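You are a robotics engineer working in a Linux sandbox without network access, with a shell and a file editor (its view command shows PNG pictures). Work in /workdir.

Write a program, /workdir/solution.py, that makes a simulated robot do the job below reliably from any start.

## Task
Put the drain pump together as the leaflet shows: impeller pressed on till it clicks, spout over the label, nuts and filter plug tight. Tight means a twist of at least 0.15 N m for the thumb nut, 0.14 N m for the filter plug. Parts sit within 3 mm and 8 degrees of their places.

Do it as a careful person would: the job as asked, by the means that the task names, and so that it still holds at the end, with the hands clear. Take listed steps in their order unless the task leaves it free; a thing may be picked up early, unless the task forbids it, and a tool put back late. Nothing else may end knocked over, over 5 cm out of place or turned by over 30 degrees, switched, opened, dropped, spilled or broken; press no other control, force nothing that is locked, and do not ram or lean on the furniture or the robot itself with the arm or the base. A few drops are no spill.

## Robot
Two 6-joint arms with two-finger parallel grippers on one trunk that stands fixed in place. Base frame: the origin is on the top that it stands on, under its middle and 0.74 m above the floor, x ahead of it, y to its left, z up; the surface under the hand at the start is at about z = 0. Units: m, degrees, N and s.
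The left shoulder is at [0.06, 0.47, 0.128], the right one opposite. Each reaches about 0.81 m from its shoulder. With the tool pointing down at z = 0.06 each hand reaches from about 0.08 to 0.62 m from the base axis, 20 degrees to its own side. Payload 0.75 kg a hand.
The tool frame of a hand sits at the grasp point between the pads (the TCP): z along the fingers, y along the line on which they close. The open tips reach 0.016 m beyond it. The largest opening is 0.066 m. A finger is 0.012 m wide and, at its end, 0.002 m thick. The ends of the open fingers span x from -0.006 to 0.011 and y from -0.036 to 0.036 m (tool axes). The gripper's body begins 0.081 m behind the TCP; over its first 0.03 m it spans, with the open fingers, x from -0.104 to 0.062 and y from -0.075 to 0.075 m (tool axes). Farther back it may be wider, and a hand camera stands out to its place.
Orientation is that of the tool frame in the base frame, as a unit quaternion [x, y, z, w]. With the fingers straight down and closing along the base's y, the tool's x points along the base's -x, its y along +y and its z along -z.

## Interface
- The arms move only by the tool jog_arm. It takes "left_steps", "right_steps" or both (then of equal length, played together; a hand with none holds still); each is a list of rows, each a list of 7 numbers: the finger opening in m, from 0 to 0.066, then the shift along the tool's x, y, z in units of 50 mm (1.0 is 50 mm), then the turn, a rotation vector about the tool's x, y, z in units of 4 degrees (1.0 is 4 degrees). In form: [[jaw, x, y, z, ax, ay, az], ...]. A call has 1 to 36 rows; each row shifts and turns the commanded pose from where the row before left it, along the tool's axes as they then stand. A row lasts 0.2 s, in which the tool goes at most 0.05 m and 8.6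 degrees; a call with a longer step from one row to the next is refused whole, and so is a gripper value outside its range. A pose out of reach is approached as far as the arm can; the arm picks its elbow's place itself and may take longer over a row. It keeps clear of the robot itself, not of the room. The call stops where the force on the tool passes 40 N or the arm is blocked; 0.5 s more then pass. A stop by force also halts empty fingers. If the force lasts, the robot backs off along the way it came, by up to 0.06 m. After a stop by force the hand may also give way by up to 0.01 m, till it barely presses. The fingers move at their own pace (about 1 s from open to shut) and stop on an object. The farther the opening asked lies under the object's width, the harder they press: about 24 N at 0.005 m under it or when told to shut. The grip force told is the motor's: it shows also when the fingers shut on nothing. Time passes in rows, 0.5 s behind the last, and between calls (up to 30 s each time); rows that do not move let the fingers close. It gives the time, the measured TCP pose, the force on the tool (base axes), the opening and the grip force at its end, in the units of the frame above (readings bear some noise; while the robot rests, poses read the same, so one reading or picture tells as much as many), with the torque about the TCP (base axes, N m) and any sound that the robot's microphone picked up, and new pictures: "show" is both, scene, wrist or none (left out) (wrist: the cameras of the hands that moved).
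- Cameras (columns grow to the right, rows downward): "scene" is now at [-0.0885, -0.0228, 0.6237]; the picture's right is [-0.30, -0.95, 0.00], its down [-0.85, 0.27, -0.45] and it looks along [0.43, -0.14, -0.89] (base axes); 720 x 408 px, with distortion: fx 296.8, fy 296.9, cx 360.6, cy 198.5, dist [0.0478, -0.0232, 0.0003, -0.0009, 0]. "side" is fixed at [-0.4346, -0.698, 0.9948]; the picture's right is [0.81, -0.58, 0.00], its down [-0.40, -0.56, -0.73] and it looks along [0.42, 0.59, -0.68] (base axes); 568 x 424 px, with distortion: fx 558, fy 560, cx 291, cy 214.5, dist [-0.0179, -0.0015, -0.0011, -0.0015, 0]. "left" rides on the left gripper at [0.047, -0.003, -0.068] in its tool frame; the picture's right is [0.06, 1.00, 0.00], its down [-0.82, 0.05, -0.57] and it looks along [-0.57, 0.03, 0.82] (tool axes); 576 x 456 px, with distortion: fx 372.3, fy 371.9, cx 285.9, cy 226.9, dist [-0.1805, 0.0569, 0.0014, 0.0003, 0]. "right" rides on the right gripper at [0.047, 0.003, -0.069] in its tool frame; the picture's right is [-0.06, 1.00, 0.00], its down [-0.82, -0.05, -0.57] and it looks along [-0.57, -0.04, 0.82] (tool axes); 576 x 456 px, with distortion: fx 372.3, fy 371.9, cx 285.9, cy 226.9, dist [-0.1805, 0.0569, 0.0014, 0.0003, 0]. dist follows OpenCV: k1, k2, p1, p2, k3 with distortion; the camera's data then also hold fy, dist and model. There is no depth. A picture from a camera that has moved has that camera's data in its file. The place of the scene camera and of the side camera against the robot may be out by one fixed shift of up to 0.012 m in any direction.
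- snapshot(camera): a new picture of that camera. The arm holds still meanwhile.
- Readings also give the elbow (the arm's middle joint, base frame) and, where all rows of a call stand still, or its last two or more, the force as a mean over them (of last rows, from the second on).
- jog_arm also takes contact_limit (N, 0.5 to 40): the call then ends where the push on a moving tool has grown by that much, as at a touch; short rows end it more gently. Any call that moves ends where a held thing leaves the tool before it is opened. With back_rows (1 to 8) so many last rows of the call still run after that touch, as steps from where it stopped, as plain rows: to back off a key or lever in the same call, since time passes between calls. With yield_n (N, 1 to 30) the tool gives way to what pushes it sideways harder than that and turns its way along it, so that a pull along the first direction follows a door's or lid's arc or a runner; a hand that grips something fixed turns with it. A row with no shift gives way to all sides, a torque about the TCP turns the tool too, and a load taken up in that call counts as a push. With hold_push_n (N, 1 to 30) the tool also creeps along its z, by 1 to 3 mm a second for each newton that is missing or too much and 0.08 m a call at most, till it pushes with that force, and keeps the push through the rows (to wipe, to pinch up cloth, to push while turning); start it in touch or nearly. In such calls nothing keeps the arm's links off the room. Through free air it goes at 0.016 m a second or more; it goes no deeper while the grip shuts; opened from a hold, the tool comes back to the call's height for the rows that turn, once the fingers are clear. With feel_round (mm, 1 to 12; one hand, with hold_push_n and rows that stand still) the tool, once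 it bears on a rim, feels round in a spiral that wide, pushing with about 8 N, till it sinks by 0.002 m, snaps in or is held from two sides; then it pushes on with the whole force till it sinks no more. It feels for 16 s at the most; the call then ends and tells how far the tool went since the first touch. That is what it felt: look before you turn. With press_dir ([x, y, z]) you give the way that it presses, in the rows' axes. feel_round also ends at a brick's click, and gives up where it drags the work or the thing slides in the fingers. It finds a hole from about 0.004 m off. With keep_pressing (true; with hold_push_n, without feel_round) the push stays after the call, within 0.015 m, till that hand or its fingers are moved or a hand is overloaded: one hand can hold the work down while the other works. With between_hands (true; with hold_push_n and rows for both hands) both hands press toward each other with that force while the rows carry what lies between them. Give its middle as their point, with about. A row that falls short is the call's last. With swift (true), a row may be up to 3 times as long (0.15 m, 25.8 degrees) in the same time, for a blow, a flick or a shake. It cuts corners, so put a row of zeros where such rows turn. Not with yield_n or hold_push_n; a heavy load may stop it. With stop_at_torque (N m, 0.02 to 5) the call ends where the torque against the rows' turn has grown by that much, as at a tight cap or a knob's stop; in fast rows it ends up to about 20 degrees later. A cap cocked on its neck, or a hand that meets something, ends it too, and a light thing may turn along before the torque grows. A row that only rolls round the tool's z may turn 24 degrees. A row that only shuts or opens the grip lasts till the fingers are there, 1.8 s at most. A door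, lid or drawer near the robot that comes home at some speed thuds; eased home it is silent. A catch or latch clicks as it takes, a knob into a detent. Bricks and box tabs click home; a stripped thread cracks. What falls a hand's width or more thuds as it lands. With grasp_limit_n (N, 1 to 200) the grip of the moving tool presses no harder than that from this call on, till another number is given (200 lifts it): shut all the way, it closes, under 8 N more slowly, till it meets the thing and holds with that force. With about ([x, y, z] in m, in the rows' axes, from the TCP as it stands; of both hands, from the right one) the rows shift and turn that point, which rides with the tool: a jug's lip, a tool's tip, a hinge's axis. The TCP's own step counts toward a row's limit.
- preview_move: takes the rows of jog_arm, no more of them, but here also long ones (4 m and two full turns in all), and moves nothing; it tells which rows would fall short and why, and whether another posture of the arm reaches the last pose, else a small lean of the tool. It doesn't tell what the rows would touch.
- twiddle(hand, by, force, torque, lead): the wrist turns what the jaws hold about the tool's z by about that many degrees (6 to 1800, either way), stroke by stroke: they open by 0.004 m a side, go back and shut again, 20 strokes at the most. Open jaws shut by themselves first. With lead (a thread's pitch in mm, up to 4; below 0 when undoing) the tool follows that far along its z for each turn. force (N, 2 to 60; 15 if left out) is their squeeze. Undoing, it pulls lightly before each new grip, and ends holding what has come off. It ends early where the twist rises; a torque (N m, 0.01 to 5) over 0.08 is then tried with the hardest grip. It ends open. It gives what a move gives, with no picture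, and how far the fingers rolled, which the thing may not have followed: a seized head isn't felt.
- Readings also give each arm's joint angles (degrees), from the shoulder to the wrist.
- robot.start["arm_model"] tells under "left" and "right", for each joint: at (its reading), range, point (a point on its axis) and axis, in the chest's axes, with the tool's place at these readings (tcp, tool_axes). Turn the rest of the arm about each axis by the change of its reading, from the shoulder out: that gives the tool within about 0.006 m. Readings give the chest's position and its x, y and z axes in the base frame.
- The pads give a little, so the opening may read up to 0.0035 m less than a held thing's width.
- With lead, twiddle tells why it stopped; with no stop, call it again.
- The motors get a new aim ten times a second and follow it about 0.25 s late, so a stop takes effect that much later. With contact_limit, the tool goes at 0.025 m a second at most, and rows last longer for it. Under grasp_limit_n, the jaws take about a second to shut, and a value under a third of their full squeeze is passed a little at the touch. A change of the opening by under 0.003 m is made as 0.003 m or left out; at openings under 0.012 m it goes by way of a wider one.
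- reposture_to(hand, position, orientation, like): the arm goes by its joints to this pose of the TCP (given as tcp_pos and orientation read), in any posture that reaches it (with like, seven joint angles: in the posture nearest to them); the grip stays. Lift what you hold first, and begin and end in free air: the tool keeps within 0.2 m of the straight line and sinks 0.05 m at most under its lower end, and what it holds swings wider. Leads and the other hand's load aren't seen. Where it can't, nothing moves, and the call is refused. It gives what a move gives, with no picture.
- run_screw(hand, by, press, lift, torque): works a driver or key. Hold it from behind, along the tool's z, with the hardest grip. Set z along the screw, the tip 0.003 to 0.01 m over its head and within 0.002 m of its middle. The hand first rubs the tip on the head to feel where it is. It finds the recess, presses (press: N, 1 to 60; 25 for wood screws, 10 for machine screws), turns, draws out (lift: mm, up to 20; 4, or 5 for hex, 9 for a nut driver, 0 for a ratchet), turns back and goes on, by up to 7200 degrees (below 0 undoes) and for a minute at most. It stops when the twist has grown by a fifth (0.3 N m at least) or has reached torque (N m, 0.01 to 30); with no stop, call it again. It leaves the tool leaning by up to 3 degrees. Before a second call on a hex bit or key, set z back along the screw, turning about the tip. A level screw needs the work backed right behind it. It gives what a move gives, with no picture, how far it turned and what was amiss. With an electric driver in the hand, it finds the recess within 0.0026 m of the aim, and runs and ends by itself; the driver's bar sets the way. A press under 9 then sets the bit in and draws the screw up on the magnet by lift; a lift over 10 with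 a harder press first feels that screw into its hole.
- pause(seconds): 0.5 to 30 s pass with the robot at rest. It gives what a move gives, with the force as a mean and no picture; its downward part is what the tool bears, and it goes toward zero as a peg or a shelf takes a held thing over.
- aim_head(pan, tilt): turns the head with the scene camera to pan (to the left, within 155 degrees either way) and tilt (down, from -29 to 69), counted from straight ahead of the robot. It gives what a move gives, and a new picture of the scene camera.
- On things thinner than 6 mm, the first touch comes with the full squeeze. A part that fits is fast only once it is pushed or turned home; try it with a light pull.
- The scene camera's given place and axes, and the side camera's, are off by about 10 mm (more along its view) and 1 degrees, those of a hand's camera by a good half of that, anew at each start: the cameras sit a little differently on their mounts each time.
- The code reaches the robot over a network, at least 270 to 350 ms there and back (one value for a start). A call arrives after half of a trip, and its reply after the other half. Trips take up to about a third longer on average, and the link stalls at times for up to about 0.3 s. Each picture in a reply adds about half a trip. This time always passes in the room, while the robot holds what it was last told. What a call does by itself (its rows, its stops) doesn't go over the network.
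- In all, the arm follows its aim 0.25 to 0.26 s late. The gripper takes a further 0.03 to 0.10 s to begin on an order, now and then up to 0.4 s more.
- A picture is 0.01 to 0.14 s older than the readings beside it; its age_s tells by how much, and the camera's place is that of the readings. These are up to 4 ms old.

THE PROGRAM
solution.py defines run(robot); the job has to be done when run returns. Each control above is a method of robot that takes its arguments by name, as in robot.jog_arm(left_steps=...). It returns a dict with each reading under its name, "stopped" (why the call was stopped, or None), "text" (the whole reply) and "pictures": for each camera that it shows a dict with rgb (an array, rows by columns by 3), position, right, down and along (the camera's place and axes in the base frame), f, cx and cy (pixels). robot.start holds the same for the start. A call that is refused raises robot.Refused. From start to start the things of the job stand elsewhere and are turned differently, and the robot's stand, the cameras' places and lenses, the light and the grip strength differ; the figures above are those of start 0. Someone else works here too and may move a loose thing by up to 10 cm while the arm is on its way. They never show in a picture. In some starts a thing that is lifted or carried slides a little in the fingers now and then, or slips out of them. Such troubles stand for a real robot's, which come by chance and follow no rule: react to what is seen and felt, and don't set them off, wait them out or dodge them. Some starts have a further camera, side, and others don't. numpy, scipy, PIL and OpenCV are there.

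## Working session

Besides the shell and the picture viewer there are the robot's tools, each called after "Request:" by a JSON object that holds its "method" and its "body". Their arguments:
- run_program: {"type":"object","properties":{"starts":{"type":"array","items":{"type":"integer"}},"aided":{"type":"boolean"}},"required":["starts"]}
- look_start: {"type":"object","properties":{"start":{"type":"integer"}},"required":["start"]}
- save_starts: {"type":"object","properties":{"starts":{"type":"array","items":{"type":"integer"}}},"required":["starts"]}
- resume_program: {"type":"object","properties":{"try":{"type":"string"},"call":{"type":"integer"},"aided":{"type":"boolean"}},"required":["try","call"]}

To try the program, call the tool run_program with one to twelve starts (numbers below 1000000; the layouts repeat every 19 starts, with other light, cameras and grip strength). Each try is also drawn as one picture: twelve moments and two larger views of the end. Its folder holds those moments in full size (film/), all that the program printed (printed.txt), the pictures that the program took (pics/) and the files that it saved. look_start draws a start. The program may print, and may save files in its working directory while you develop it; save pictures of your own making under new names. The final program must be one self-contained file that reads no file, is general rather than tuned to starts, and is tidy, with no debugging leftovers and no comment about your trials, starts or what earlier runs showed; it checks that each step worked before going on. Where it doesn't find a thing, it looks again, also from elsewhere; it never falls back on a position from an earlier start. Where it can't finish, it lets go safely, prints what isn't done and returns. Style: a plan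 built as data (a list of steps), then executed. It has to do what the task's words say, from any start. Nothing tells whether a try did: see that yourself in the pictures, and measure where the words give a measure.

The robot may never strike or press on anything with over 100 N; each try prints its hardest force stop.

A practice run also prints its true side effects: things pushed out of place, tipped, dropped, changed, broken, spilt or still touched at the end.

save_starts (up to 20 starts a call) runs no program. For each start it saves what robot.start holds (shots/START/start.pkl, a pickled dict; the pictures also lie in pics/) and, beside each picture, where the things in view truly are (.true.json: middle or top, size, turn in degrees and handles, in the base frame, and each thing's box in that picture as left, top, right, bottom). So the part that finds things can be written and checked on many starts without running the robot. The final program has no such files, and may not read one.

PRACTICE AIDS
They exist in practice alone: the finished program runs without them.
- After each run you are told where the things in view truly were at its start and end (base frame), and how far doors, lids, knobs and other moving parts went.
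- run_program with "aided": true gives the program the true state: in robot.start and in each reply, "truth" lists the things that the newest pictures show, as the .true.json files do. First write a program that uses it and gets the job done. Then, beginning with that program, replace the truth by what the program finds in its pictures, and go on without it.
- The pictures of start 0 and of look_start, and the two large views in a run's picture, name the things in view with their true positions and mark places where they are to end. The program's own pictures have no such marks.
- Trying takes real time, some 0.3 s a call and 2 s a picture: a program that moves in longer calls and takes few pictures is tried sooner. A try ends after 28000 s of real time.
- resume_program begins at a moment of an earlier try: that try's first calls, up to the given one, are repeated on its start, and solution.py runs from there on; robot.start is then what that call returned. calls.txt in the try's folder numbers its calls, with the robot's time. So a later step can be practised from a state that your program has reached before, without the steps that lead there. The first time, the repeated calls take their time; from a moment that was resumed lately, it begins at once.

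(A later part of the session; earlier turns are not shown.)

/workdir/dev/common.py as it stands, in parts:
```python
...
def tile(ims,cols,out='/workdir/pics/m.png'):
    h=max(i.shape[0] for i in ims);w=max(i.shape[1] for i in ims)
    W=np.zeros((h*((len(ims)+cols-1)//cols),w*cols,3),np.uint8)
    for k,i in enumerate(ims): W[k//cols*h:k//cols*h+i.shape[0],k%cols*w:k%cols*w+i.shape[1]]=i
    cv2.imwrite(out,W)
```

```bash
cd /workdir && cat dev/arm0.py dev/common.py solution.py
```

```text
import numpy as np, pickle
from scipy.spatial.transform import Rotation as Rot
J6=[0,1,3,4,5,6]
DOWN = np.array([[-1,0,0],[0,1,0],[0,0,-1.]])
def Rz(d): return Rot.from_euler('z',d,degrees=True).as_matrix()
def Ry(d): return Rot.from_euler('y',d,degrees=True).as_matrix()
def Rx(d): return Rot.from_euler('x',d,degrees=True).as_matrix()
def expm(v):
    a=np.linalg.norm(v)
    K=np.array([[0,-v[2],v[1]],[v[2],0,-v[0]],[-v[1],v[0],0]])
    if a<1e-9: return np.eye(3)+K
    return np.eye(3)+np.sin(a)/a*K+(1-np.cos(a))/a**2*K@K
def logm(R): return Rot.from_matrix(R).as_rotvec()
class Kin:
    def __init__(s,start,h):
        m=start['arm_model'][h]
        s.q0=np.radians(np.array(m['at'])[J6])
        s.pt=np.array(m['point'])[J6]+[0,0,0.128]
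        ax=np.array(m['axis'])[J6]; s.ax=ax/np.linalg.norm(ax,axis=1)[:,None]
        s.p0=np.array(m['tcp'])+[0,0,0.128]
        s.R0=Rot.from_matrix(np.array(m['tool_axes']).T).as_matrix()
    def fk(s,q,jac=False):
        R=np.eye(3);t=np.zeros(3);A=[];P=[]
        for i in range(6):
            A.append(R@s.ax[i]);P.append(R@s.pt[i]+t)
            Ri=expm(s.ax[i]*(q[i]-s.q0[i]))
            t=t+R@(s.pt[i]-Ri@s.pt[i]);R=R@Ri
        p=R@s.p0+t
        if not jac: return p,R@s.R0
        A=np.array(A);P=np.array(P)
        return p,R@s.R0,np.vstack([np.cross(A,p-P).T,A.T])
    def ik(s,p,R,q):
        q=np.array(q,float)
        for _ in range(30):
            p1,R1,J=s.fk(q,True)
            e=np.r_[p-p1,logm(R@R1.T)]
            if np.abs(e).max()<1e-8: break
            d=np.linalg.solve(J.T@J+1e-8*np.eye(6),J.T@e)
            q+=d*min(1,0.3/np.abs(d).max())
        return q
class Arm:
    def __init__(s,X,h):
        s.X=X;s.h=h;s.K=Kin(X.r.start,h);s.jaw=0.066
        s.cmd=s.pose()
        s.hi=np.radians([0.3,0,0.1,0.25,0.35,0.3]); s.lo=np.radians([-0.3,-2.0,-1.0,-0.25,-0.2,-0.3])
    def pose(s):
        return np.array(s.X.last[s.h+'_tcp_pos']), Rot.from_quat(s.X.last[s.h+'_orientation']).as_matrix()
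    def q(s):
        q=np.radians(np.array(s.X.last[s.h+'_joint angles'])[J6])
        p,R,J=s.K.fk(q,True);pm,Rm=s.pose()
        W=np.r_[[1/0.00007]*3,[1/0.0008]*3]
        A=np.vstack([J*W[:,None],np.eye(6)/0.0006]);b=np.r_[W*np.r_[pm-p,logm(Rm@R.T)],np.zeros(6)]
        return q+np.linalg.lstsq(A,b,rcond=None)[0]
    def send(s,poses,show='none',**k):
        rows=[];p0,R0=s.cmd
        for p,R in poses:
            rows.append([float(v) for v in [s.jaw,*(R0.T@(p-p0)/0.05),*(np.degrees(logm(R0.T@R))/4)]]);p0,R0=p,R
        s.X.last=s.X.r.jog_arm(**{s.h+'_steps':rows},show=show,**k)
        s.cmd=(p0,R0)
    def rep(s,p,R):
        s.X.last=s.X.r.reposture_to(hand=s.h,position=list(map(float,p)),orientation=list(Rot.from_matrix(R).as_quat()))
        s.cmd=(np.array(p),R); s.rec('rep',np.array(p),R)
    def rec(s,kind,p,R):
        p1,R1=s.pose();L=s.X.last;h=s.h
        q=s.q();e=s.K.ik(*s.cmd,q)-q
        print(kind,h[0],p.round(4),'err',((p1-p)*1000).round(1),'rot',np.degrees(logm(R1@R.T)).round(1),'e',np.degrees(e).round(2),'F',L[h+'_contact_force'],L['stopped'] or '')
        s.X.log.append((kind,h,s.cmd,L,(p,R)))
    def go(s,p,R,step=0.025,ang=6,show='none',wait=0,tag='go',**k):
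        p=np.array(p,float);q=s.q();p0,R0=s.K.fk(q);qs=q.copy()
        rv=logm(R0.T@R)
        n=int(max(1,np.ceil(np.linalg.norm(p-p0)/step),np.ceil(np.degrees(np.linalg.norm(rv))/ang)))
        poses=[];off=np.clip(s.K.ik(*s.cmd,q)-q,s.lo,s.hi);side=np.zeros(6);stuck=q.copy()
        for i in range(1,n+1):
            q=s.K.ik(p0+(p-p0)*i/n,R0@expm(rv*i/n),q)
            d=q-stuck;mv=np.abs(d)>np.radians(0.03)
            side=np.where(mv,np.sign(d),side);stuck=np.where(mv,q,stuck)
            off=np.where(side>0,s.hi,np.where(side<0,s.lo,(s.hi+s.lo)/2))
            poses.append(s.K.fk(stuck+off))
        s.send(poses+poses[-1:]*wait,show=show,**k)
        q1=s.q();e=stuck+off-q1
        if not s.X.last['stopped']:
            moved=np.abs(q1-qs)>np.radians(0.08)
            for j in range(6):
                if side[j]>0: s.hi[j]+=(e[j]-s.hi[j])*(0.6 if moved[j] else 1)
                if side[j]<0: s.lo[j]+=(e[j]-s.lo[j])*(0.6 if moved[j] else 1)
        s.rec(tag,p,R)
class X:
    def __init__(s,robot):
        s.r=robot;s.last=robot.start;s.log=[('start',None,None,robot.start,None)]
        s.L=Arm(s,'left');s.R=Arm(s,'right')
    def save(s): pickle.dump(s.log,open('log.pkl','wb'))
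CAM=np.array([0.047,0,-0.068]);ALONG=np.array([-0.57,0,0.82])
def lookpose(T,R,r): return np.array(T)-R@(CAM+ALONG*r)
import glob,pickle,json,sys
for f in sorted(glob.glob('/workdir/src/*.py')): exec(compile(open(f).read(),f,'exec'))
np.set_printoptions(precision=2,suppress=True,linewidth=200)
def overlay(pic,items,scale=1.5,rot=True,text=None):
    im=np.clip((pic.root/16)**2-4,0,255).astype(np.uint8)[:,:,::-1]
    im=cv2.resize(im,None,fx=scale,fy=scale,interpolation=cv2.INTER_CUBIC)
    for edges,pose in items:
        if not len(edges.points): continue
        px,n,off,st,sh=pic.nearest_edges(edges,pose,2)
        for q,o,s,h in zip(px,off,st,sh):
            if h: cv2.circle(im,tuple(np.round(((q+.5)*scale-.5)*16).astype(int)),int(11*scale),(0,255,0) if s>.25 and abs(o)<1 else (255,0,255),-1,cv2.LINE_AA,4)
    if rot: im=im[::-1,::-1].copy()
    if text: cv2.putText(im,text,(4,16),0,.5,(255,255,0),1,cv2.LINE_AA)
    return im
def tile(ims,cols,out='/workdir/pics/m.png'):
    h=max(i.shape[0] for i in ims);w=max(i.shape[1] for i in ims)
    W=np.zeros((h*((len(ims)+cols-1)//cols),w*cols,3),np.uint8)
    for k,i in enumerate(ims): W[k//cols*h:k//cols*h+i.shape[0],k%cols*w:k%cols*w+i.shape[1]]=i
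    cv2.imwrite(out,W)
import numpy as np, pickle
from scipy.spatial.transform import Rotation as Rot
J6=[0,1,3,4,5,6]
DOWN = np.array([[-1,0,0],[0,1,0],[0,0,-1.]])
def Rz(d): return Rot.from_euler('z',d,degrees=True).as_matrix()
def Ry(d): return Rot.from_euler('y',d,degrees=True).as_matrix()
def Rx(d): return Rot.from_euler('x',d,degrees=True).as_matrix()
def expm(v):
    a=np.linalg.norm(v)
    K=np.array([[0,-v[2],v[1]],[v[2],0,-v[0]],[-v[1],v[0],0]])
    if a<1e-9: return np.eye(3)+K
    return np.eye(3)+np.sin(a)/a*K+(1-np.cos(a))/a**2*K@K
def logm(R): return Rot.from_matrix(R).as_rotvec()
class Kin:
    def __init__(s,start,h):
        m=start['arm_model'][h]
        s.q0=np.radians(np.array(m['at'])[J6])
        s.pt=np.array(m['point'])[J6]+[0,0,0.128]
        ax=np.array(m['axis'])[J6]; s.ax=ax/np.linalg.norm(ax,axis=1)[:,None]
        s.p0=np.array(m['tcp'])+[0,0,0.128]
        s.R0=Rot.from_matrix(np.array(m['tool_axes']).T).as_matrix()
    def fk(s,q,jac=False):
        R=np.eye(3);t=np.zeros(3);A=[];P=[]
        for i in range(6):
            A.append(R@s.ax[i]);P.append(R@s.pt[i]+t)
            Ri=expm(s.ax[i]*(q[i]-s.q0[i]))
            t=t+R@(s.pt[i]-Ri@s.pt[i]);R=R@Ri
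        p=R@s.p0+t
        if not jac: return p,R@s.R0
        A=np.array(A);P=np.array(P)
        return p,R@s.R0,np.vstack([np.cross(A,p-P).T,A.T])
    def ik(s,p,R,q):
        q=np.array(q,float)
        for _ in range(30):
            p1,R1,J=s.fk(q,True)
            e=np.r_[p-p1,logm(R@R1.T)]
            if np.abs(e).max()<1e-8: break
            d=np.linalg.solve(J.T@J+1e-8*np.eye(6),J.T@e)
            q+=d*min(1,0.3/np.abs(d).max())
        return q
class Arm:
    def __init__(s,X,h):
        s.X=X;s.h=h;s.K=Kin(X.r.start,h);s.jaw=0.066
        s.cmd=s.pose()
        s.hi=np.radians([0.3,0,0.1,0.25,0.35,0.3]); s.lo=np.radians([-0.3,-2.0,-1.0,-0.25,-0.2,-0.3])
    def pose(s):
        return np.array(s.X.last[s.h+'_tcp_pos']), Rot.from_quat(s.X.last[s.h+'_orientation']).as_matrix()
    def q(s):
        q=np.radians(np.array(s.X.last[s.h+'_joint angles'])[J6])
        p,R,J=s.K.fk(q,True);pm,Rm=s.pose()
        W=np.r_[[1/0.00007]*3,[1/0.0008]*3]
        A=np.vstack([J*W[:,None],np.eye(6)/0.0006]);b=np.r_[W*np.r_[pm-p,logm(Rm@R.T)],np.zeros(6)]
        return q+np.linalg.lstsq(A,b,rcond=None)[0]
    def send(s,poses,show='none',**k):
        rows=[];p0,R0=s.cmd
        for p,R in poses:
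            rows.append([float(v) for v in [s.jaw,*(R0.T@(p-p0)/0.05),*(np.degrees(logm(R0.T@R))/4)]]);p0,R0=p,R
        s.X.last=s.X.r.jog_arm(**{s.h+'_steps':rows},show=show,**k)
        s.cmd=(p0,R0)
    def rep(s,p,R):
        s.X.last=s.X.r.reposture_to(hand=s.h,position=list(map(float,p)),orientation=list(Rot.from_matrix(R).as_quat()))
        s.cmd=(np.array(p),R); s.rec('rep',np.array(p),R)
    def rec(s,kind,p,R):
        p1,R1=s.pose();L=s.X.last;h=s.h
        q=s.q();e=s.K.ik(*s.cmd,q)-q
        print(kind,h[0],p.round(4),'err',((p1-p)*1000).round(1),'rot',np.degrees(logm(R1@R.T)).round(1),'e',np.degrees(e).round(2),'F',L[h+'_contact_force'],L['stopped'] or '')
        s.X.log.append((kind,h,s.cmd,L,(p,R)))
    def go(s,p,R,step=0.025,ang=6,show='none',wait=0,tag='go',**k):
        p=np.array(p,float);q=s.q();p0,R0=s.K.fk(q);qs=q.copy()
        rv=logm(R0.T@R)
        n=int(max(1,np.ceil(np.linalg.norm(p-p0)/step),np.ceil(np.degrees(np.linalg.norm(rv))/ang)))
        poses=[];off=np.clip(s.K.ik(*s.cmd,q)-q,s.lo,s.hi);side=np.zeros(6);stuck=q.copy()
        for i in range(1,n+1):
            q=s.K.ik(p0+(p-p0)*i/n,R0@expm(rv*i/n),q)
            d=q-stuck;mv=np.abs(d)>np.radians(0.03)
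            side=np.where(mv,np.sign(d),side);stuck=np.where(mv,q,stuck)
            off=np.where(side>0,s.hi,np.where(side<0,s.lo,(s.hi+s.lo)/2))
            poses.append(s.K.fk(stuck+off))
        s.send(poses+poses[-1:]*wait,show=show,**k)
        q1=s.q();e=stuck+off-q1
        if not s.X.last['stopped']:
            moved=np.abs(q1-qs)>np.radians(0.08)
            for j in range(6):
                if side[j]>0: s.hi[j]+=(e[j]-s.hi[j])*(0.6 if moved[j] else 1)
                if side[j]<0: s.lo[j]+=(e[j]-s.lo[j])*(0.6 if moved[j] else 1)
        s.rec(tag,p,R)
class X:
    def __init__(s,robot):
        s.r=robot;s.last=robot.start;s.log=[('start',None,None,robot.start,None)]
        s.L=Arm(s,'left');s.R=Arm(s,'right')
    def save(s): pickle.dump(s.log,open('log.pkl','wb'))
CAM=np.array([0.047,0,-0.068]);ALONG=np.array([-0.57,0,0.82])
def lookpose(T,R,r): return np.array(T)-R@(CAM+ALONG*r)
def run(robot):
    x=X(robot);L=x.L;Rr=x.R
    rng=np.random.default_rng(0)
    Rr.rep([0.25,-0.3,0.22],DOWN)
    L.rep([0.2,0.1,0.25],DOWN)
    def look(A,T,yaw,tilt,r,tag):
        R=Rz(yaw)@Ry(-tilt)@DOWN
        p=lookpose(T,R,r)
        try:
            A.go(p,R,wait=2,show='wrist',tag=tag)
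        except robot.Refused as e: print('refused',e)
    M=[0.19,-0.032,0.06]
    for yaw,tilt,r in [(0,0,0.2),(0,0,0.15),(-30,0,0.16),(-60,0,0.16),(-90,0,0.17),(-90,25,0.19),(-70,35,0.2),(-30,0,0.2),(30,0,0.17),(60,0,0.18),(0,-20,0.17)]:
        look(L,M,yaw,tilt,r,'motor')
    c=np.array([0.19,-0.03,0.13])
    for i in range(14):
        p=c+rng.normal(size=3)*0.006
        for k in range(3): L.go(p,DOWN,step=0.005,tag='t%d'%k)
    L.go([0.18,0.15,0.18],DOWN)
    for T,n in [([0.23,0.15,0.04],'rotor'),([0.23,0.245,0.022],'gasket'),([0.13,0.26,0.018],'plate'),([0.13,0.2,0.016],'seal'),([0.13,0.14,0.018],'imp')]:
        for yaw,tilt,r in [(0,0,0.15),(-45,0,0.14),(0,25,0.16),(0,-25,0.14)]:
            look(L,T,yaw,tilt,r,n)
    L.go([0.18,0.25,0.2],DOWN)
    for T,n,r0 in [([0.23,-0.27,0.044],'housing',0.17),([0.13,-0.185,0.045],'plug',0.14),([0.125,-0.25,0.02],'nut',0.15)]:
        for yaw,tilt,r in [(0,0,r0),(45,0,r0),(90,0,r0),(0,25,r0+.02),(0,-30,r0),(-40,0,r0)]:
            look(Rr,T,yaw,tilt,r,n)
    Rr.go([0.25,-0.2,0.2],DOWN)
    for j in [0.066,0.05,0.04,0.03,0.02,0.01,0.0]:
        L.jaw=j;Rr.jaw=j
        L.go([0.18,0.25,0.06],Ry(15)@DOWN,wait=5,show='wrist',tag='jaw')
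        Rr.go([0.3,-0.1,0.1],DOWN,wait=5,show='wrist',tag='jaw')
    x.save()
```

```bash
cd /workdir && cat dev/vis0.py dev/b_motor.py dev/b_left.py dev/t_finger.py; ls shots/0 shots/0/pics; cat shots/0/pics/*scene*.true.json | head -100
```

```text
import numpy as np, cv2, pickle, json
from scipy.spatial.transform import Rotation as Rot
from scipy.optimize import least_squares
from arm0 import expm,logm,Rz,Kin,J6
class View:
    def __init__(s,pic):
        s.rgb=pic['rgb'];s.img=cv2.GaussianBlur(np.sqrt(s.rgb.astype(np.float32)+4)*16,(0,0),0.6)
        s.f=np.array([pic['f'],pic['fy']]);s.c=np.array([pic['cx'],pic['cy']]);s.d=np.array(pic['dist'])
        s.R=Rot.from_matrix(np.array([pic['right'],pic['down'],pic['along']]).T).as_matrix();s.p=np.array(pic['position'])
        s.h,s.w=s.rgb.shape[:2]
    def pix(s,P):
        z=np.maximum(P[...,2],1e-3);x=P[...,0]/z;y=P[...,1]/z;r2=np.minimum(x*x+y*y,2.0);k1,k2,p1,p2,k3=s.d
        g=1+r2*(k1+r2*(k2+r2*k3))
        return np.stack([x*g+2*p1*x*y+p2*(r2+2*x*x),y*g+p1*(r2+2*y*y)+2*p2*x*y],-1)*s.f+s.c
    def ray(s,uv):
        K=np.array([[s.f[0],0,s.c[0]],[0,s.f[1],s.c[1]],[0,0,1]])
        n=cv2.undistortPointsIter(np.array(uv,float).reshape(-1,1,2),K,s.d,None,None,(3,50,1e-9)).reshape(-1,2)
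        return np.c_[n,np.ones(len(n))]
    def sample(s,uv,img=None):
        return cv2.remap(s.img if img is None else img,uv[...,0].astype(np.float32),uv[...,1].astype(np.float32),cv2.INTER_LINEAR,borderMode=cv2.BORDER_REPLICATE)
    def edges(s,uv,n,reach):
        t=np.stack([-n[:,1],n[:,0]],1);k=np.arange(-reach-1.5,reach+1.6,0.5)
        prof=sum(s.sample(uv[:,None]+k[None,:,None]*n[:,None]+a*t[:,None]) for a in (-1.5,0,1.5))/3
        g=np.linalg.norm(prof[:,2:]-prof[:,:-2],axis=2)/1.73;k=k[1:-1]
        peak=(g[:,1:-1]>=g[:,2:])&(g[:,1:-1]>g[:,:-2])
        sc=np.where(peak,np.minimum(g[:,1:-1],25)**0.7*np.exp(-0.5*(k[1:-1]/(0.7*reach))**2),0)
        i=sc.argmax(1)+1;r=np.arange(len(i))
        a,b,c=g[r,i-1],g[r,i],g[r,i+1]
        off=k[i]+0.5*np.clip(0.5*(a-c)/np.minimum(a-2*b+c,-1e-6),-1,1)
        ok=(sc.max(1)>0)&(b>2.5)&(uv[:,0]>3)&(uv[:,0]<s.w-4)&(uv[:,1]>3)&(uv[:,1]<s.h-4)
        return off,ok,b
def circle(c,r,n=40):
    a=np.arange(n)*2*np.pi/n
    N=np.c_[np.cos(a),np.sin(a),0*a]
    return np.array(c)+r*N,np.c_[-np.sin(a),np.cos(a),0*a],N
def seg(a,b,n=15):
    a=np.array(a,float);b=np.array(b,float);t=(np.arange(n)+.5)[:,None]/n
    return a+t*(b-a),np.tile((b-a)/np.linalg.norm(b-a),(n,1))
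def sil(c,r,z0,z1,eye,n=6):
    d=eye[:2]-np.array(c[:2]);L=np.linalg.norm(d);d=d/L;ca=min(r/L,1);sa=np.sqrt(1-ca*ca);out=[]
    for sg in (1,-1):
        q=np.array(c[:2])+r*(ca*d+sg*sa*np.array([-d[1],d[0]]))
        out.append(seg([*q,z0],[*q,z1],n))
    return np.vstack([o[0] for o in out]),np.vstack([o[1] for o in out])
def draw(v,uv,ok=None,scale=2,extra=None):
    im=cv2.resize(v.rgb[:,:,::-1],None,fx=scale,fy=scale,interpolation=cv2.INTER_CUBIC)
    for i,q in enumerate(uv):
        if np.abs(q).max()>3000: continue
        cv2.circle(im,tuple(np.round(((q+.5)*scale-.5)*16).astype(int)),20,(0,255,0) if ok is None or ok[i] else (255,0,255),-1,cv2.LINE_AA,4)
    return im[::-1,::-1].copy()
def tile(ims,cols,out):
    h=max(i.shape[0] for i in ims);w=max(i.shape[1] for i in ims)
    W=np.zeros((h*((len(ims)+cols-1)//cols),w*cols,3),np.uint8)
    for k,i in enumerate(ims): W[k//cols*h:k//cols*h+i.shape[0],k%cols*w:k%cols*w+i.shape[1]]=i
    cv2.imwrite(out,W)
def bundle(views,poses,model,par,free,reaches=(8,5,3,2,2),prior=None,fixpose=False):
    """poses: list of (R,t) object->camera"""
    par=dict(par)
    for reach in reaches:
        obs=[]
        for v,(R,t) in zip(views,poses):
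            eye=-R.T@t;X,T,vis=model(par,eye)
            uv=v.pix(X@R.T+t);d=v.pix((X+T*1e-4)@R.T+t)-uv;d/=np.linalg.norm(d,axis=1)[:,None]+1e-12
            n=np.c_[-d[:,1],d[:,0]];off,ok,b=v.edges(uv,n,reach);ok&=vis
            if hasattr(v,'mask'): ok&=v.sample(uv[None],v.mask)[0]<0.5
            obs.append((uv+off[:,None]*n,n,ok))
        def res1(i,P,dx):
            R,t=poses[i];R=R@expm(dx[:3]);t=t+dx[3:]
            X,T,vis=model(P,-R.T@t);q,n,ok=obs[i]
            return (((views[i].pix(X@R.T+t)-q)*n).sum(1))[ok]
        for it in range(4):
            nf=len(free);H=np.eye(nf+6*len(views))*1e2;g=np.zeros(len(H));allr=[]
            for i in range(len(views)):
                r=res1(i,par,np.zeros(6));J=[]
                for k in free: J.append((res1(i,{**par,k:par[k]+1e-5},np.zeros(6))-r)/1e-5)
                for k in range(6): J.append((res1(i,par,np.eye(6)[k]*1e-5)-r)/1e-5*(0 if fixpose else 1))
                J=np.array(J).T;w=1/(1+(r/(0.2*reach))**2);idx=np.r_[:nf,nf+6*i:nf+6*i+6]
                H[np.ix_(idx,idx)]+=J.T@(J*w[:,None]);g[idx]+=J.T@(w*r);allr.append(r)
            d=-np.linalg.solve(H,g)
            for j,k in enumerate(free): par[k]+=d[j]
            for i in range(len(views)):
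                dx=d[nf+6*i:nf+6*i+6];poses[i]=(poses[i][0]@expm(dx[:3]),poses[i][1]+dx[3:])
        print('reach',reach,'med',[round(float(np.median(np.abs(r))),2) for r in allr])
    sd=np.sqrt(np.diag(np.linalg.inv(H)))[:nf]*0.4
    print({k:(round(par[k]*1000,2),round(sd[j]*1000,2)) for j,k in enumerate(free)})
    return par,poses,obs
def cat(parts):
    X=np.vstack([p[0] for p in parts]);T=np.vstack([p[1] for p in parts])
    vis=np.concatenate([np.broadcast_to(p[2] if len(p)>2 else True,len(p[0])) for p in parts])
    return X,T,vis
def ring(c,r,eye,n=40,side=0,lim=0.0):
    X,T,N=circle(c,r,n);e=eye-X;e[:,2]=0;f=(N*e).sum(1)/np.linalg.norm(e,axis=1)
    return X,T,(f*side>lim) if side else True
def pnp(v,X,uv_rot):
    uv=np.array([v.w-1,v.h-1])-np.array(uv_rot,float)
    n=v.ray(uv)[:,:2]
    ok,rv,tv=cv2.solvePnP(np.array(X,float),n.reshape(-1,1,2).copy(),np.eye(3),None,flags=cv2.SOLVEPNP_SQPNP)
    return expm(rv.ravel()),tv.ravel()
from vis0 import *
log=pickle.load(open('../runs/004_start0/log.pkl','rb'))
rs=[l[3] for l in log if l[0]=='motor']
views=[View(r['pictures']['left']) for r in rs]
def model(P,eye):
    a,b,z=P['a'],P['b'],P['z'];parts=[]
    C=[(a,b),(-a,b),(-a,-b),(a,-b)]
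    for i in range(4):
        p,q=np.array(C[i]),np.array(C[(i+1)%4]);m=(p+q)/2
        parts.append(seg([*p,z],[*q,z],25))
        parts.append((*seg([*p,P['zb']],[*q,P['zb']],15),(eye[:2]-m)@m/np.linalg.norm(m)>0.04))
    B=[(.075,.055),(-.075,.055),(-.075,-.055),(.075,-.055)]
    for i in range(4):
        p,q=np.array(B[i]),np.array(B[(i+1)%4]);m=(p+q)/2
        X,T=seg([*p,P['z0']],[*q,P['z0']],20)
        h=X+(eye-X)*((z-X[:,2])/(eye[2]-X[:,2]))[:,None];h2=X+(eye-X)*((z-.02-X[:,2])/(eye[2]-X[:,2]))[:,None]
        parts.append((X,T,~((np.abs(h[:,0])<a+.003)&(np.abs(h[:,1])<b+.003))&~((np.abs(h2[:,0])<a+.003)&(np.abs(h2[:,1])<b+.003))))
    parts+=[ring([0,0,P['zs']],P['ro'],eye,60),ring([0,0,P['zs']],P['ri'],eye,60),ring([0,0,P['zf']],P['rb'],eye),ring([0,0,z],P['ro'],eye,60,1,.5),ring([0,0,P['zf']],P['ri'],eye,60,-1,.5)]
    for sg in (1,-1): parts.append(sil([sg*P['s'],0],P['rs'],z+.003,.084,eye))
    return cat(parts)
par=dict(a=.065,b=.04,z=.06,zb=.054,z0=.004,zs=.065,zf=.06,ro=.026,ri=.022,rb=.011,s=.05,rs=.003)

Ro=Rz(-101);po=np.array([.19,-.032,0])
def pts(P):
    a,b,z=P['a'],P['b'],P['z'];d={}
    for sx,nx in((-1,'-'),(1,'+')):
        for sy,ny in((-1,'-'),(1,'+')):
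            d['f'+nx+ny]=[sx*a,sy*b,z];d['b'+nx+ny]=[sx*.075,sy*.055,.004]
        d['t'+nx]=[sx*P['s'],0,.087];d['s'+nx]=[sx*P['s'],0,z]
    d['c']=[0,0,z];return d
clk={0:{'f--':(190,249),'f+-':(401,295),'f-+':(234,155),'b--':(180,302),'b+-':(401,357),'t-':(224,166),'s-':(232,202),'s+':(389,236),'c':(306,215)},
1:{'f--':(728,255),'f+-':(1006,322),'f-+':(787,136),'b--':(721,319),'b+-':(999,394),'t-':(770,149),'s-':(782,192),'c':(880,214)},
2:{'f--':(1343,303),'f-+':(1326,171),'f++':(1538,133),'b--':(1341,375),'b+-':(1605,307),'t-':(1344,184),'s-':(1358,227),'c':(1450,203)},
3:{'f--':(1981,347),'f++':(2048,118),'b--':(1988,416),'b-+':(1865,273),'t-':(1937,231),'s-':(1947,266),'t+':(2095,118),'c':(2019,207)},
4:{'f-+':(170,751),'f--':(328,796),'f++':(255,580),'f+-':(370,608),'b-+':(151,799),'b--':(345,858),'t-':(252,714),'t+':(311,563),'c':(283,667)},
5:{'f-+':(768,737),'f--':(925,774),'b-+':(733,821),'b--':(940,881),'b+-':(960,713),'t-':(853,686),'s-':(852,740),'t+':(899,616)},
6:{'f-+':(1344,690),'f--':(1430,734),'b-+':(1308,769),'b--':(1461,865),'b+-':(1573,739),'t-':(1414,643),'s-':(1410,702),'t+':(1506,621)},
7:{'f--':(1938,748),'f-+':(1922,644),'f++':(2096,612),'b--':(1933,808),'b+-':(2150,756),'t-':(1941,654),'t+':(2112,624),'c':(2026,671)},
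8:{'f--':(185,1113),'f+-':(352,1271),'f-+':(278,1042),'b+-':(340,1335),'b++':(460,1194),'t-':(242,1046),'c':(309,1129)},
9:{'f--':(792,1081),'f+-':(832,1269),'f++':(987,1228),'f-+':(905,1056),'b+-':(820,1330),'b++':(1006,1273),'t+':(906,1197),'t-':(851,1043),'c':(876,1140)},
10:{'f--':(1320,1164),'f+-':(1553,1226),'f-+':(1361,1038),'b--':(1320,1197),'b+-':(1550,1258),'t-':(1345,1081),'c':(1449,1125)}}
keys=['a','b','z','s']
def unp(x):
    P={**par,**dict(zip(keys,x[:4]))};return P,[(expm(x[4+6*i:7+6*i])@w.R.T@Ro,w.R.T@(po-w.p)+x[7+6*i:10+6*i]) for i,w in enumerate(views)]
def f(x):
    P,ps=unp(x);D=pts(P);r=[]
    for i,c in clk.items():
        for k,(u,vv) in c.items():
            r+=list(views[i].pix(ps[i][0]@np.array(D[k])+ps[i][1])-[575-u%576,455-vv%456])
    return np.array(r)
o=least_squares(f,np.r_[[par[k] for k in keys],np.zeros(66)],loss='soft_l1');par,poses=unp(o.x);print(par,np.abs(o.fun).mean())
z=par['z'];par.update(zb=z-.005,zs=z+.004,zf=z,ro=.0265,ri=.0225,rb=.011)
par,poses,obs=bundle(views,poses,model,par,['a','b','z','zb','zs','zf','ro','ri','rb','s','rs'],reaches=(5,4,3,2,2,2))
pickle.dump((par,poses),open('motor_fit.pkl','wb'))
tile([draw(w,w.pix(model(par,-R.T@t)[0]@R.T+t)[o[2]],scale=2)[200:850,250:950] for w,(R,t),o in list(zip(views,poses,obs))[1:7]],3,'../pics/m.png')
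from vis0 import *
np.set_printoptions(precision=2,suppress=True,linewidth=200)
log=pickle.load(open('../runs/004_start0/log.pkl','rb'))
K=Kin(log[0][3],'left');qs,poses,q3,p3,Rm,pm=pickle.load(open('kdata.pkl','rb'))
x=np.r_[np.radians([-1.31,-0.06,-0.24,2.85,1.43,0.57]),.01548,-.00376,-.00703,np.radians([-.04,.41,.28])]
def pred(r):
    q=K.ik(np.array(r['left_tcp_pos']),Rot.from_quat(r['left_orientation']).as_matrix(),np.radians(np.array(r['left_joint angles'])[J6]))
    p,R=K.fk(q+x[:6]);return p+R@(pm+x[6:9]),R@Rm@expm(x[9:12])
rs=[l[3] for l in log if l[0] in('rotor','gasket','plate','seal','imp')]
views=[View(r['pictures']['left']) for r in rs]
def fmask(v,w=.066):
    m=np.zeros((v.h,v.w),np.uint8);R=Rm@expm(x[9:12]);p=pm+x[6:9]
    for s in(1,-1):
        y=w/2;P=np.array([[-.0168*1.6,s*(y+.007),-.057],[-.0168,s*(y+.0044),-.03],[-.001,s*y,.0157],[.0088,s*y,.0157],[.0088,s*(y+.0016),.0157],[.0133,s*(y+.0118),-.007],[.0179,s*(y+.022),-.03],[.02,s*(y+.035),-.04],[-.02,s*(y+.06),-.05]])
        cv2.fillPoly(m,[v.pix((P-p)@R).astype(np.int32)],1)
    return cv2.dilate(m,np.ones((9,9))).astype(np.float32)
for v in views: v.mask=fmask(v)
poses=[]
for r in rs:
    p,R=pred(r);poses.append((R.T,R.T@(np.array([.18,.2,0])-p)))
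def model(P,eye):
    parts=[];a=P['a'];C=[(a,a),(-a,a),(-a,-a),(a,-a)];z=.011
    for i in range(4):
        p,q=np.array(C[i]),np.array(C[(i+1)%4]);m=(p+q)/2;near=(eye[:2]-m)@m>0
        parts.append((*seg([*p,z],[*q,z],40),~near));parts.append((*seg([*p,P['zn']],[*q,P['zn']],40),near))
    g=[.05,.045];parts+=[ring([*g,P['gz']],P['go'],eye,60),ring([*g,P['gz']],P['gi'],eye,60),ring([*g,P['gz0']],P['go'],eye,60,1,.5),ring([*g,P['gz0']],P['gi'],eye,60,-1,.5)]
    c=[.05,-.05];parts+=[ring([*c,P['hz']],P['ho'],eye,40,1,-.5),ring([*c,z],P['ho'],eye,40,1,.4),ring([*c,P['rz']],P['rr'],eye,30,1,-.6),sil(c,P['rr'],.025,.036,eye),sil(c,P['sr'],.042,.068,eye,10),ring([*c,P['rt']],P['sr']*.85,eye,20,-1,.5),ring([*c,P['hz']],P['hi'],eye,30,1,.3)]
    c=[-.05,.06];parts+=[ring([*c,P['pz']],P['pr'],eye,50),ring([*c,z],P['pr'],eye,50,1,.6),ring([*c,P['bz']],P['br'],eye,40),ring([*c,P['pz']],P['br'],eye,40,1,.4),ring([*c,P['bz']],P['bh'],eye,20)]
    c=[-.05,-.06];parts+=[ring([*c,P['iz']],P['ir'],eye,30),ring([*c,z],P['ir'],eye,40,1,.4)]
    for k in range(4):
        d=np.array([np.cos(k*np.pi/2),np.sin(k*np.pi/2)]);e=np.array([-d[1],d[0]])
        for s in(1,-1): parts.append(seg([*(c+d*.01+s*e*P['vt']),P['vz']],[*(c+d*.018+s*e*P['vt']),P['vz']],5))
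        parts.append(seg([*(c+d*P['vl']+e*.0006),P['vz']],[*(c+d*P['vl']-e*.0006),P['vz']],2))
    c=[P['sx'],P['sy']];parts+=[ring([*c,P['sz']],P['so'],eye,40),ring([*c,z],P['so'],eye,40,1,.4),ring([*c,P['sz']],P['sh'],eye,20)]
    return cat(parts)
par=dict(a=.1,zn=.011,gz=.025,gz0=.019,go=.0345,gi=.027,hz=.023,ho=.0155,hi=.011,rz=.037,rr=.01,sr=.004,rt=.071,pz=.015,pr=.0215,bz=.024,br=.011,bh=.0045,iz=.025,ir=.008,vt=.001,vz=.023,vl=.019,sx=.014,sy=-.028,sz=.02,so=.0095,sh=.0045)
p0=list(poses)
_,poses,obs=bundle(views,poses,model,par,[],reaches=(12,8,6))
par,poses,obs=bundle(views,poses,model,par,list(par),reaches=(5,4,3,2,2))
for a,b in zip(p0,poses): print((a[1]-b[1])*1000,np.degrees(logm(a[0]@b[0].T)))
tile([draw(w,w.pix(model(par,-R.T@t)[0]@R.T+t)[o[2]],scale=1.5) for w,(R,t),o in [list(zip(views,poses,obs))[i] for i in (2,7,9,16)]],2,'../pics/m.png')
pickle.dump((par,poses),open('left_fit.pkl','wb'))
from common import *
import time
ims=[];res=[]
for s in range(19):
    d=pickle.load(open(f'../shots/{s}/start.pkl','rb'))
    for h in('left','right'):
        pic=Picture(d['pictures'][h]);tool=frame(1000*np.array(d[h+'_tcp_pos']),Rotation.from_quat(d[h+'_orientation']).as_matrix())
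        mount=inverse(tool)@pic.camera;e=finger_outline(66);t=time.time()
        m=locate(pic,lambda p:e,inverse(mount),spread(8,6,8,.7,.7))
        err=unstep(inverse(mount)@inverse(m.pose));res.append(np.r_[err[:3],err[3:]/DEG])
        print(s,h,mount[:3,3],inverse(m.pose)[:3,3],res[-1],round(m.quality,2),round(time.time()-t,2))
        ims.append(overlay(pic,[(e,m.pose)],.5))
print(np.mean(res,0),np.std(res,0));tile(ims,7)
shots/0:
pics
start.pkl

shots/0/pics:
000_left.json
000_left.png
000_left.true.json
000_right.json
000_right.png
000_right.true.json
000_scene.json
000_scene.png
000_scene.true.json
000_side.json
000_side.png
000_side.true.json
{"time_s": 0.0, "things": [{"name": "pump motor", "centre": [0.19, -0.032, 0.044], "size": [0.15, 0.11, 0.087], "yaw": -101.0, "tilt": 0, "foot_top_z": [0.0, 0.087], "box": [294, 185, 363, 240]}, {"name": "rotor", "centre": [0.23, 0.15, 0.041], "size": [0.02, 0.02, 0.06], "yaw": -90.0, "tilt": 0, "foot_top_z": [0.011, 0.071], "box": [230, 204, 246, 220]}, {"name": "bearing plate", "centre": [0.13, 0.26, 0.018], "size": [0.043, 0.043, 0.013], "yaw": -90.0, "tilt": 0, "foot_top_z": [0.011, 0.024], "box": [180, 265, 203, 287]}, {"name": "shaft seal", "centre": [0.13, 0.2, 0.016], "size": [0.019, 0.019, 0.009], "yaw": -90.0, "tilt": 0, "foot_top_z": [0.011, 0.02], "box": [217, 262, 228, 272]}, {"name": "gasket ring", "centre": [0.23, 0.245, 0.022], "size": [0.069, 0.069, 0.006], "yaw": -90.0, "tilt": 0, "foot_top_z": [0.019, 0.025], "box": [177, 212, 213, 244]}, {"name": "pump housing", "centre": [0.227, -0.27, 0.044], "size": [0.124, 0.091, 0.066], "yaw": -90.0, "tilt": 0, "foot_top_z": [0.011, 0.077], "box": [393, 144, 444, 185]}, {"name": "impeller", "centre": [0.13, 0.14, 0.018], "size": [0.038, 0.038, 0.014], "yaw": -90.0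, "tilt": 0, "foot_top_z": [0.011, 0.025], "box": [242, 248, 262, 267]}, {"name": "thumb nut", "centre": [0.125, -0.25, 0.019], "size": [0.025, 0.025, 0.015], "yaw": 0.0, "tilt": 0, "foot_top_z": [0.011, 0.026], "box": [423, 203, 435, 215]}, {"name": "thumb nut", "centre": [0.125, -0.305, 0.019], "size": [0.025, 0.025, 0.015], "yaw": 0.0, "tilt": 0, "foot_top_z": [0.011, 0.026], "box": [446, 197, 459, 208]}, {"name": "filter plug", "centre": [0.13, -0.185, 0.036], "size": [0.044, 0.044, 0.042], "yaw": 0.0, "tilt": 0, "foot_top_z": [0.015, 0.057], "box": [392, 199, 413, 220]}, {"name": "pump leaflet", "centre": [0.403, 0.309, 0.133], "size": [0.42, 0.193, 0.265], "yaw": -89.0, "tilt": 0, "foot_top_z": [0.0, 0.265], "box": [-15, 41, 263, 235]}, {"name": "rotor board", "centre": [0.18, 0.2, 0.012], "size": [0.2, 0.2, 0.023], "yaw": -90.0, "tilt": 0, "foot_top_z": [0.0, 0.023], "box": [170, 193, 278, 308]}, {"name": "housing board", "centre": [0.18, -0.24, 0.021], "size": [0.2, 0.2, 0.041], "yaw": -90.0, "tilt": 0, "foot_top_z": [0.0, 0.041], "box": [361, 148, 474, 245]}]}
```

View /workdir/start0/pics/000_scene.png

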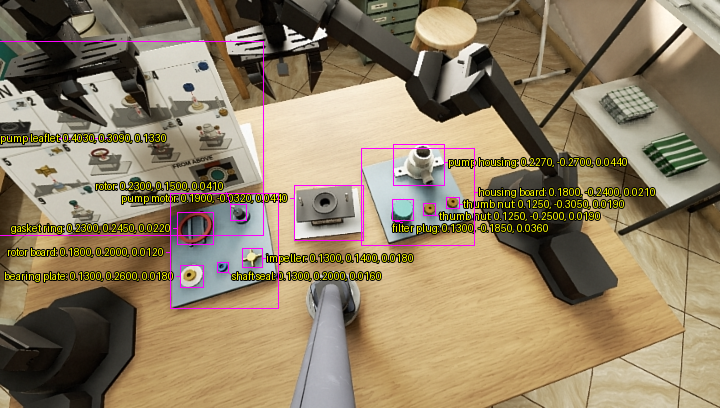

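```bash
cd /workdir/dev && cat > v1.py <<'E'
from common import *
log=pickle.load(open('../runs/004_start0/log.pkl','rb'))
for kind in ('housing','plug','nut'):
    ims=[l[3]['pictures']['right']['rgb'][::-1,::-1,::-1].copy() for l in log if l[0]==kind]
    tile(ims,3,f'/workdir/pics/{kind}.png')
E
python3 v1.py
```

```text
(no output)
```

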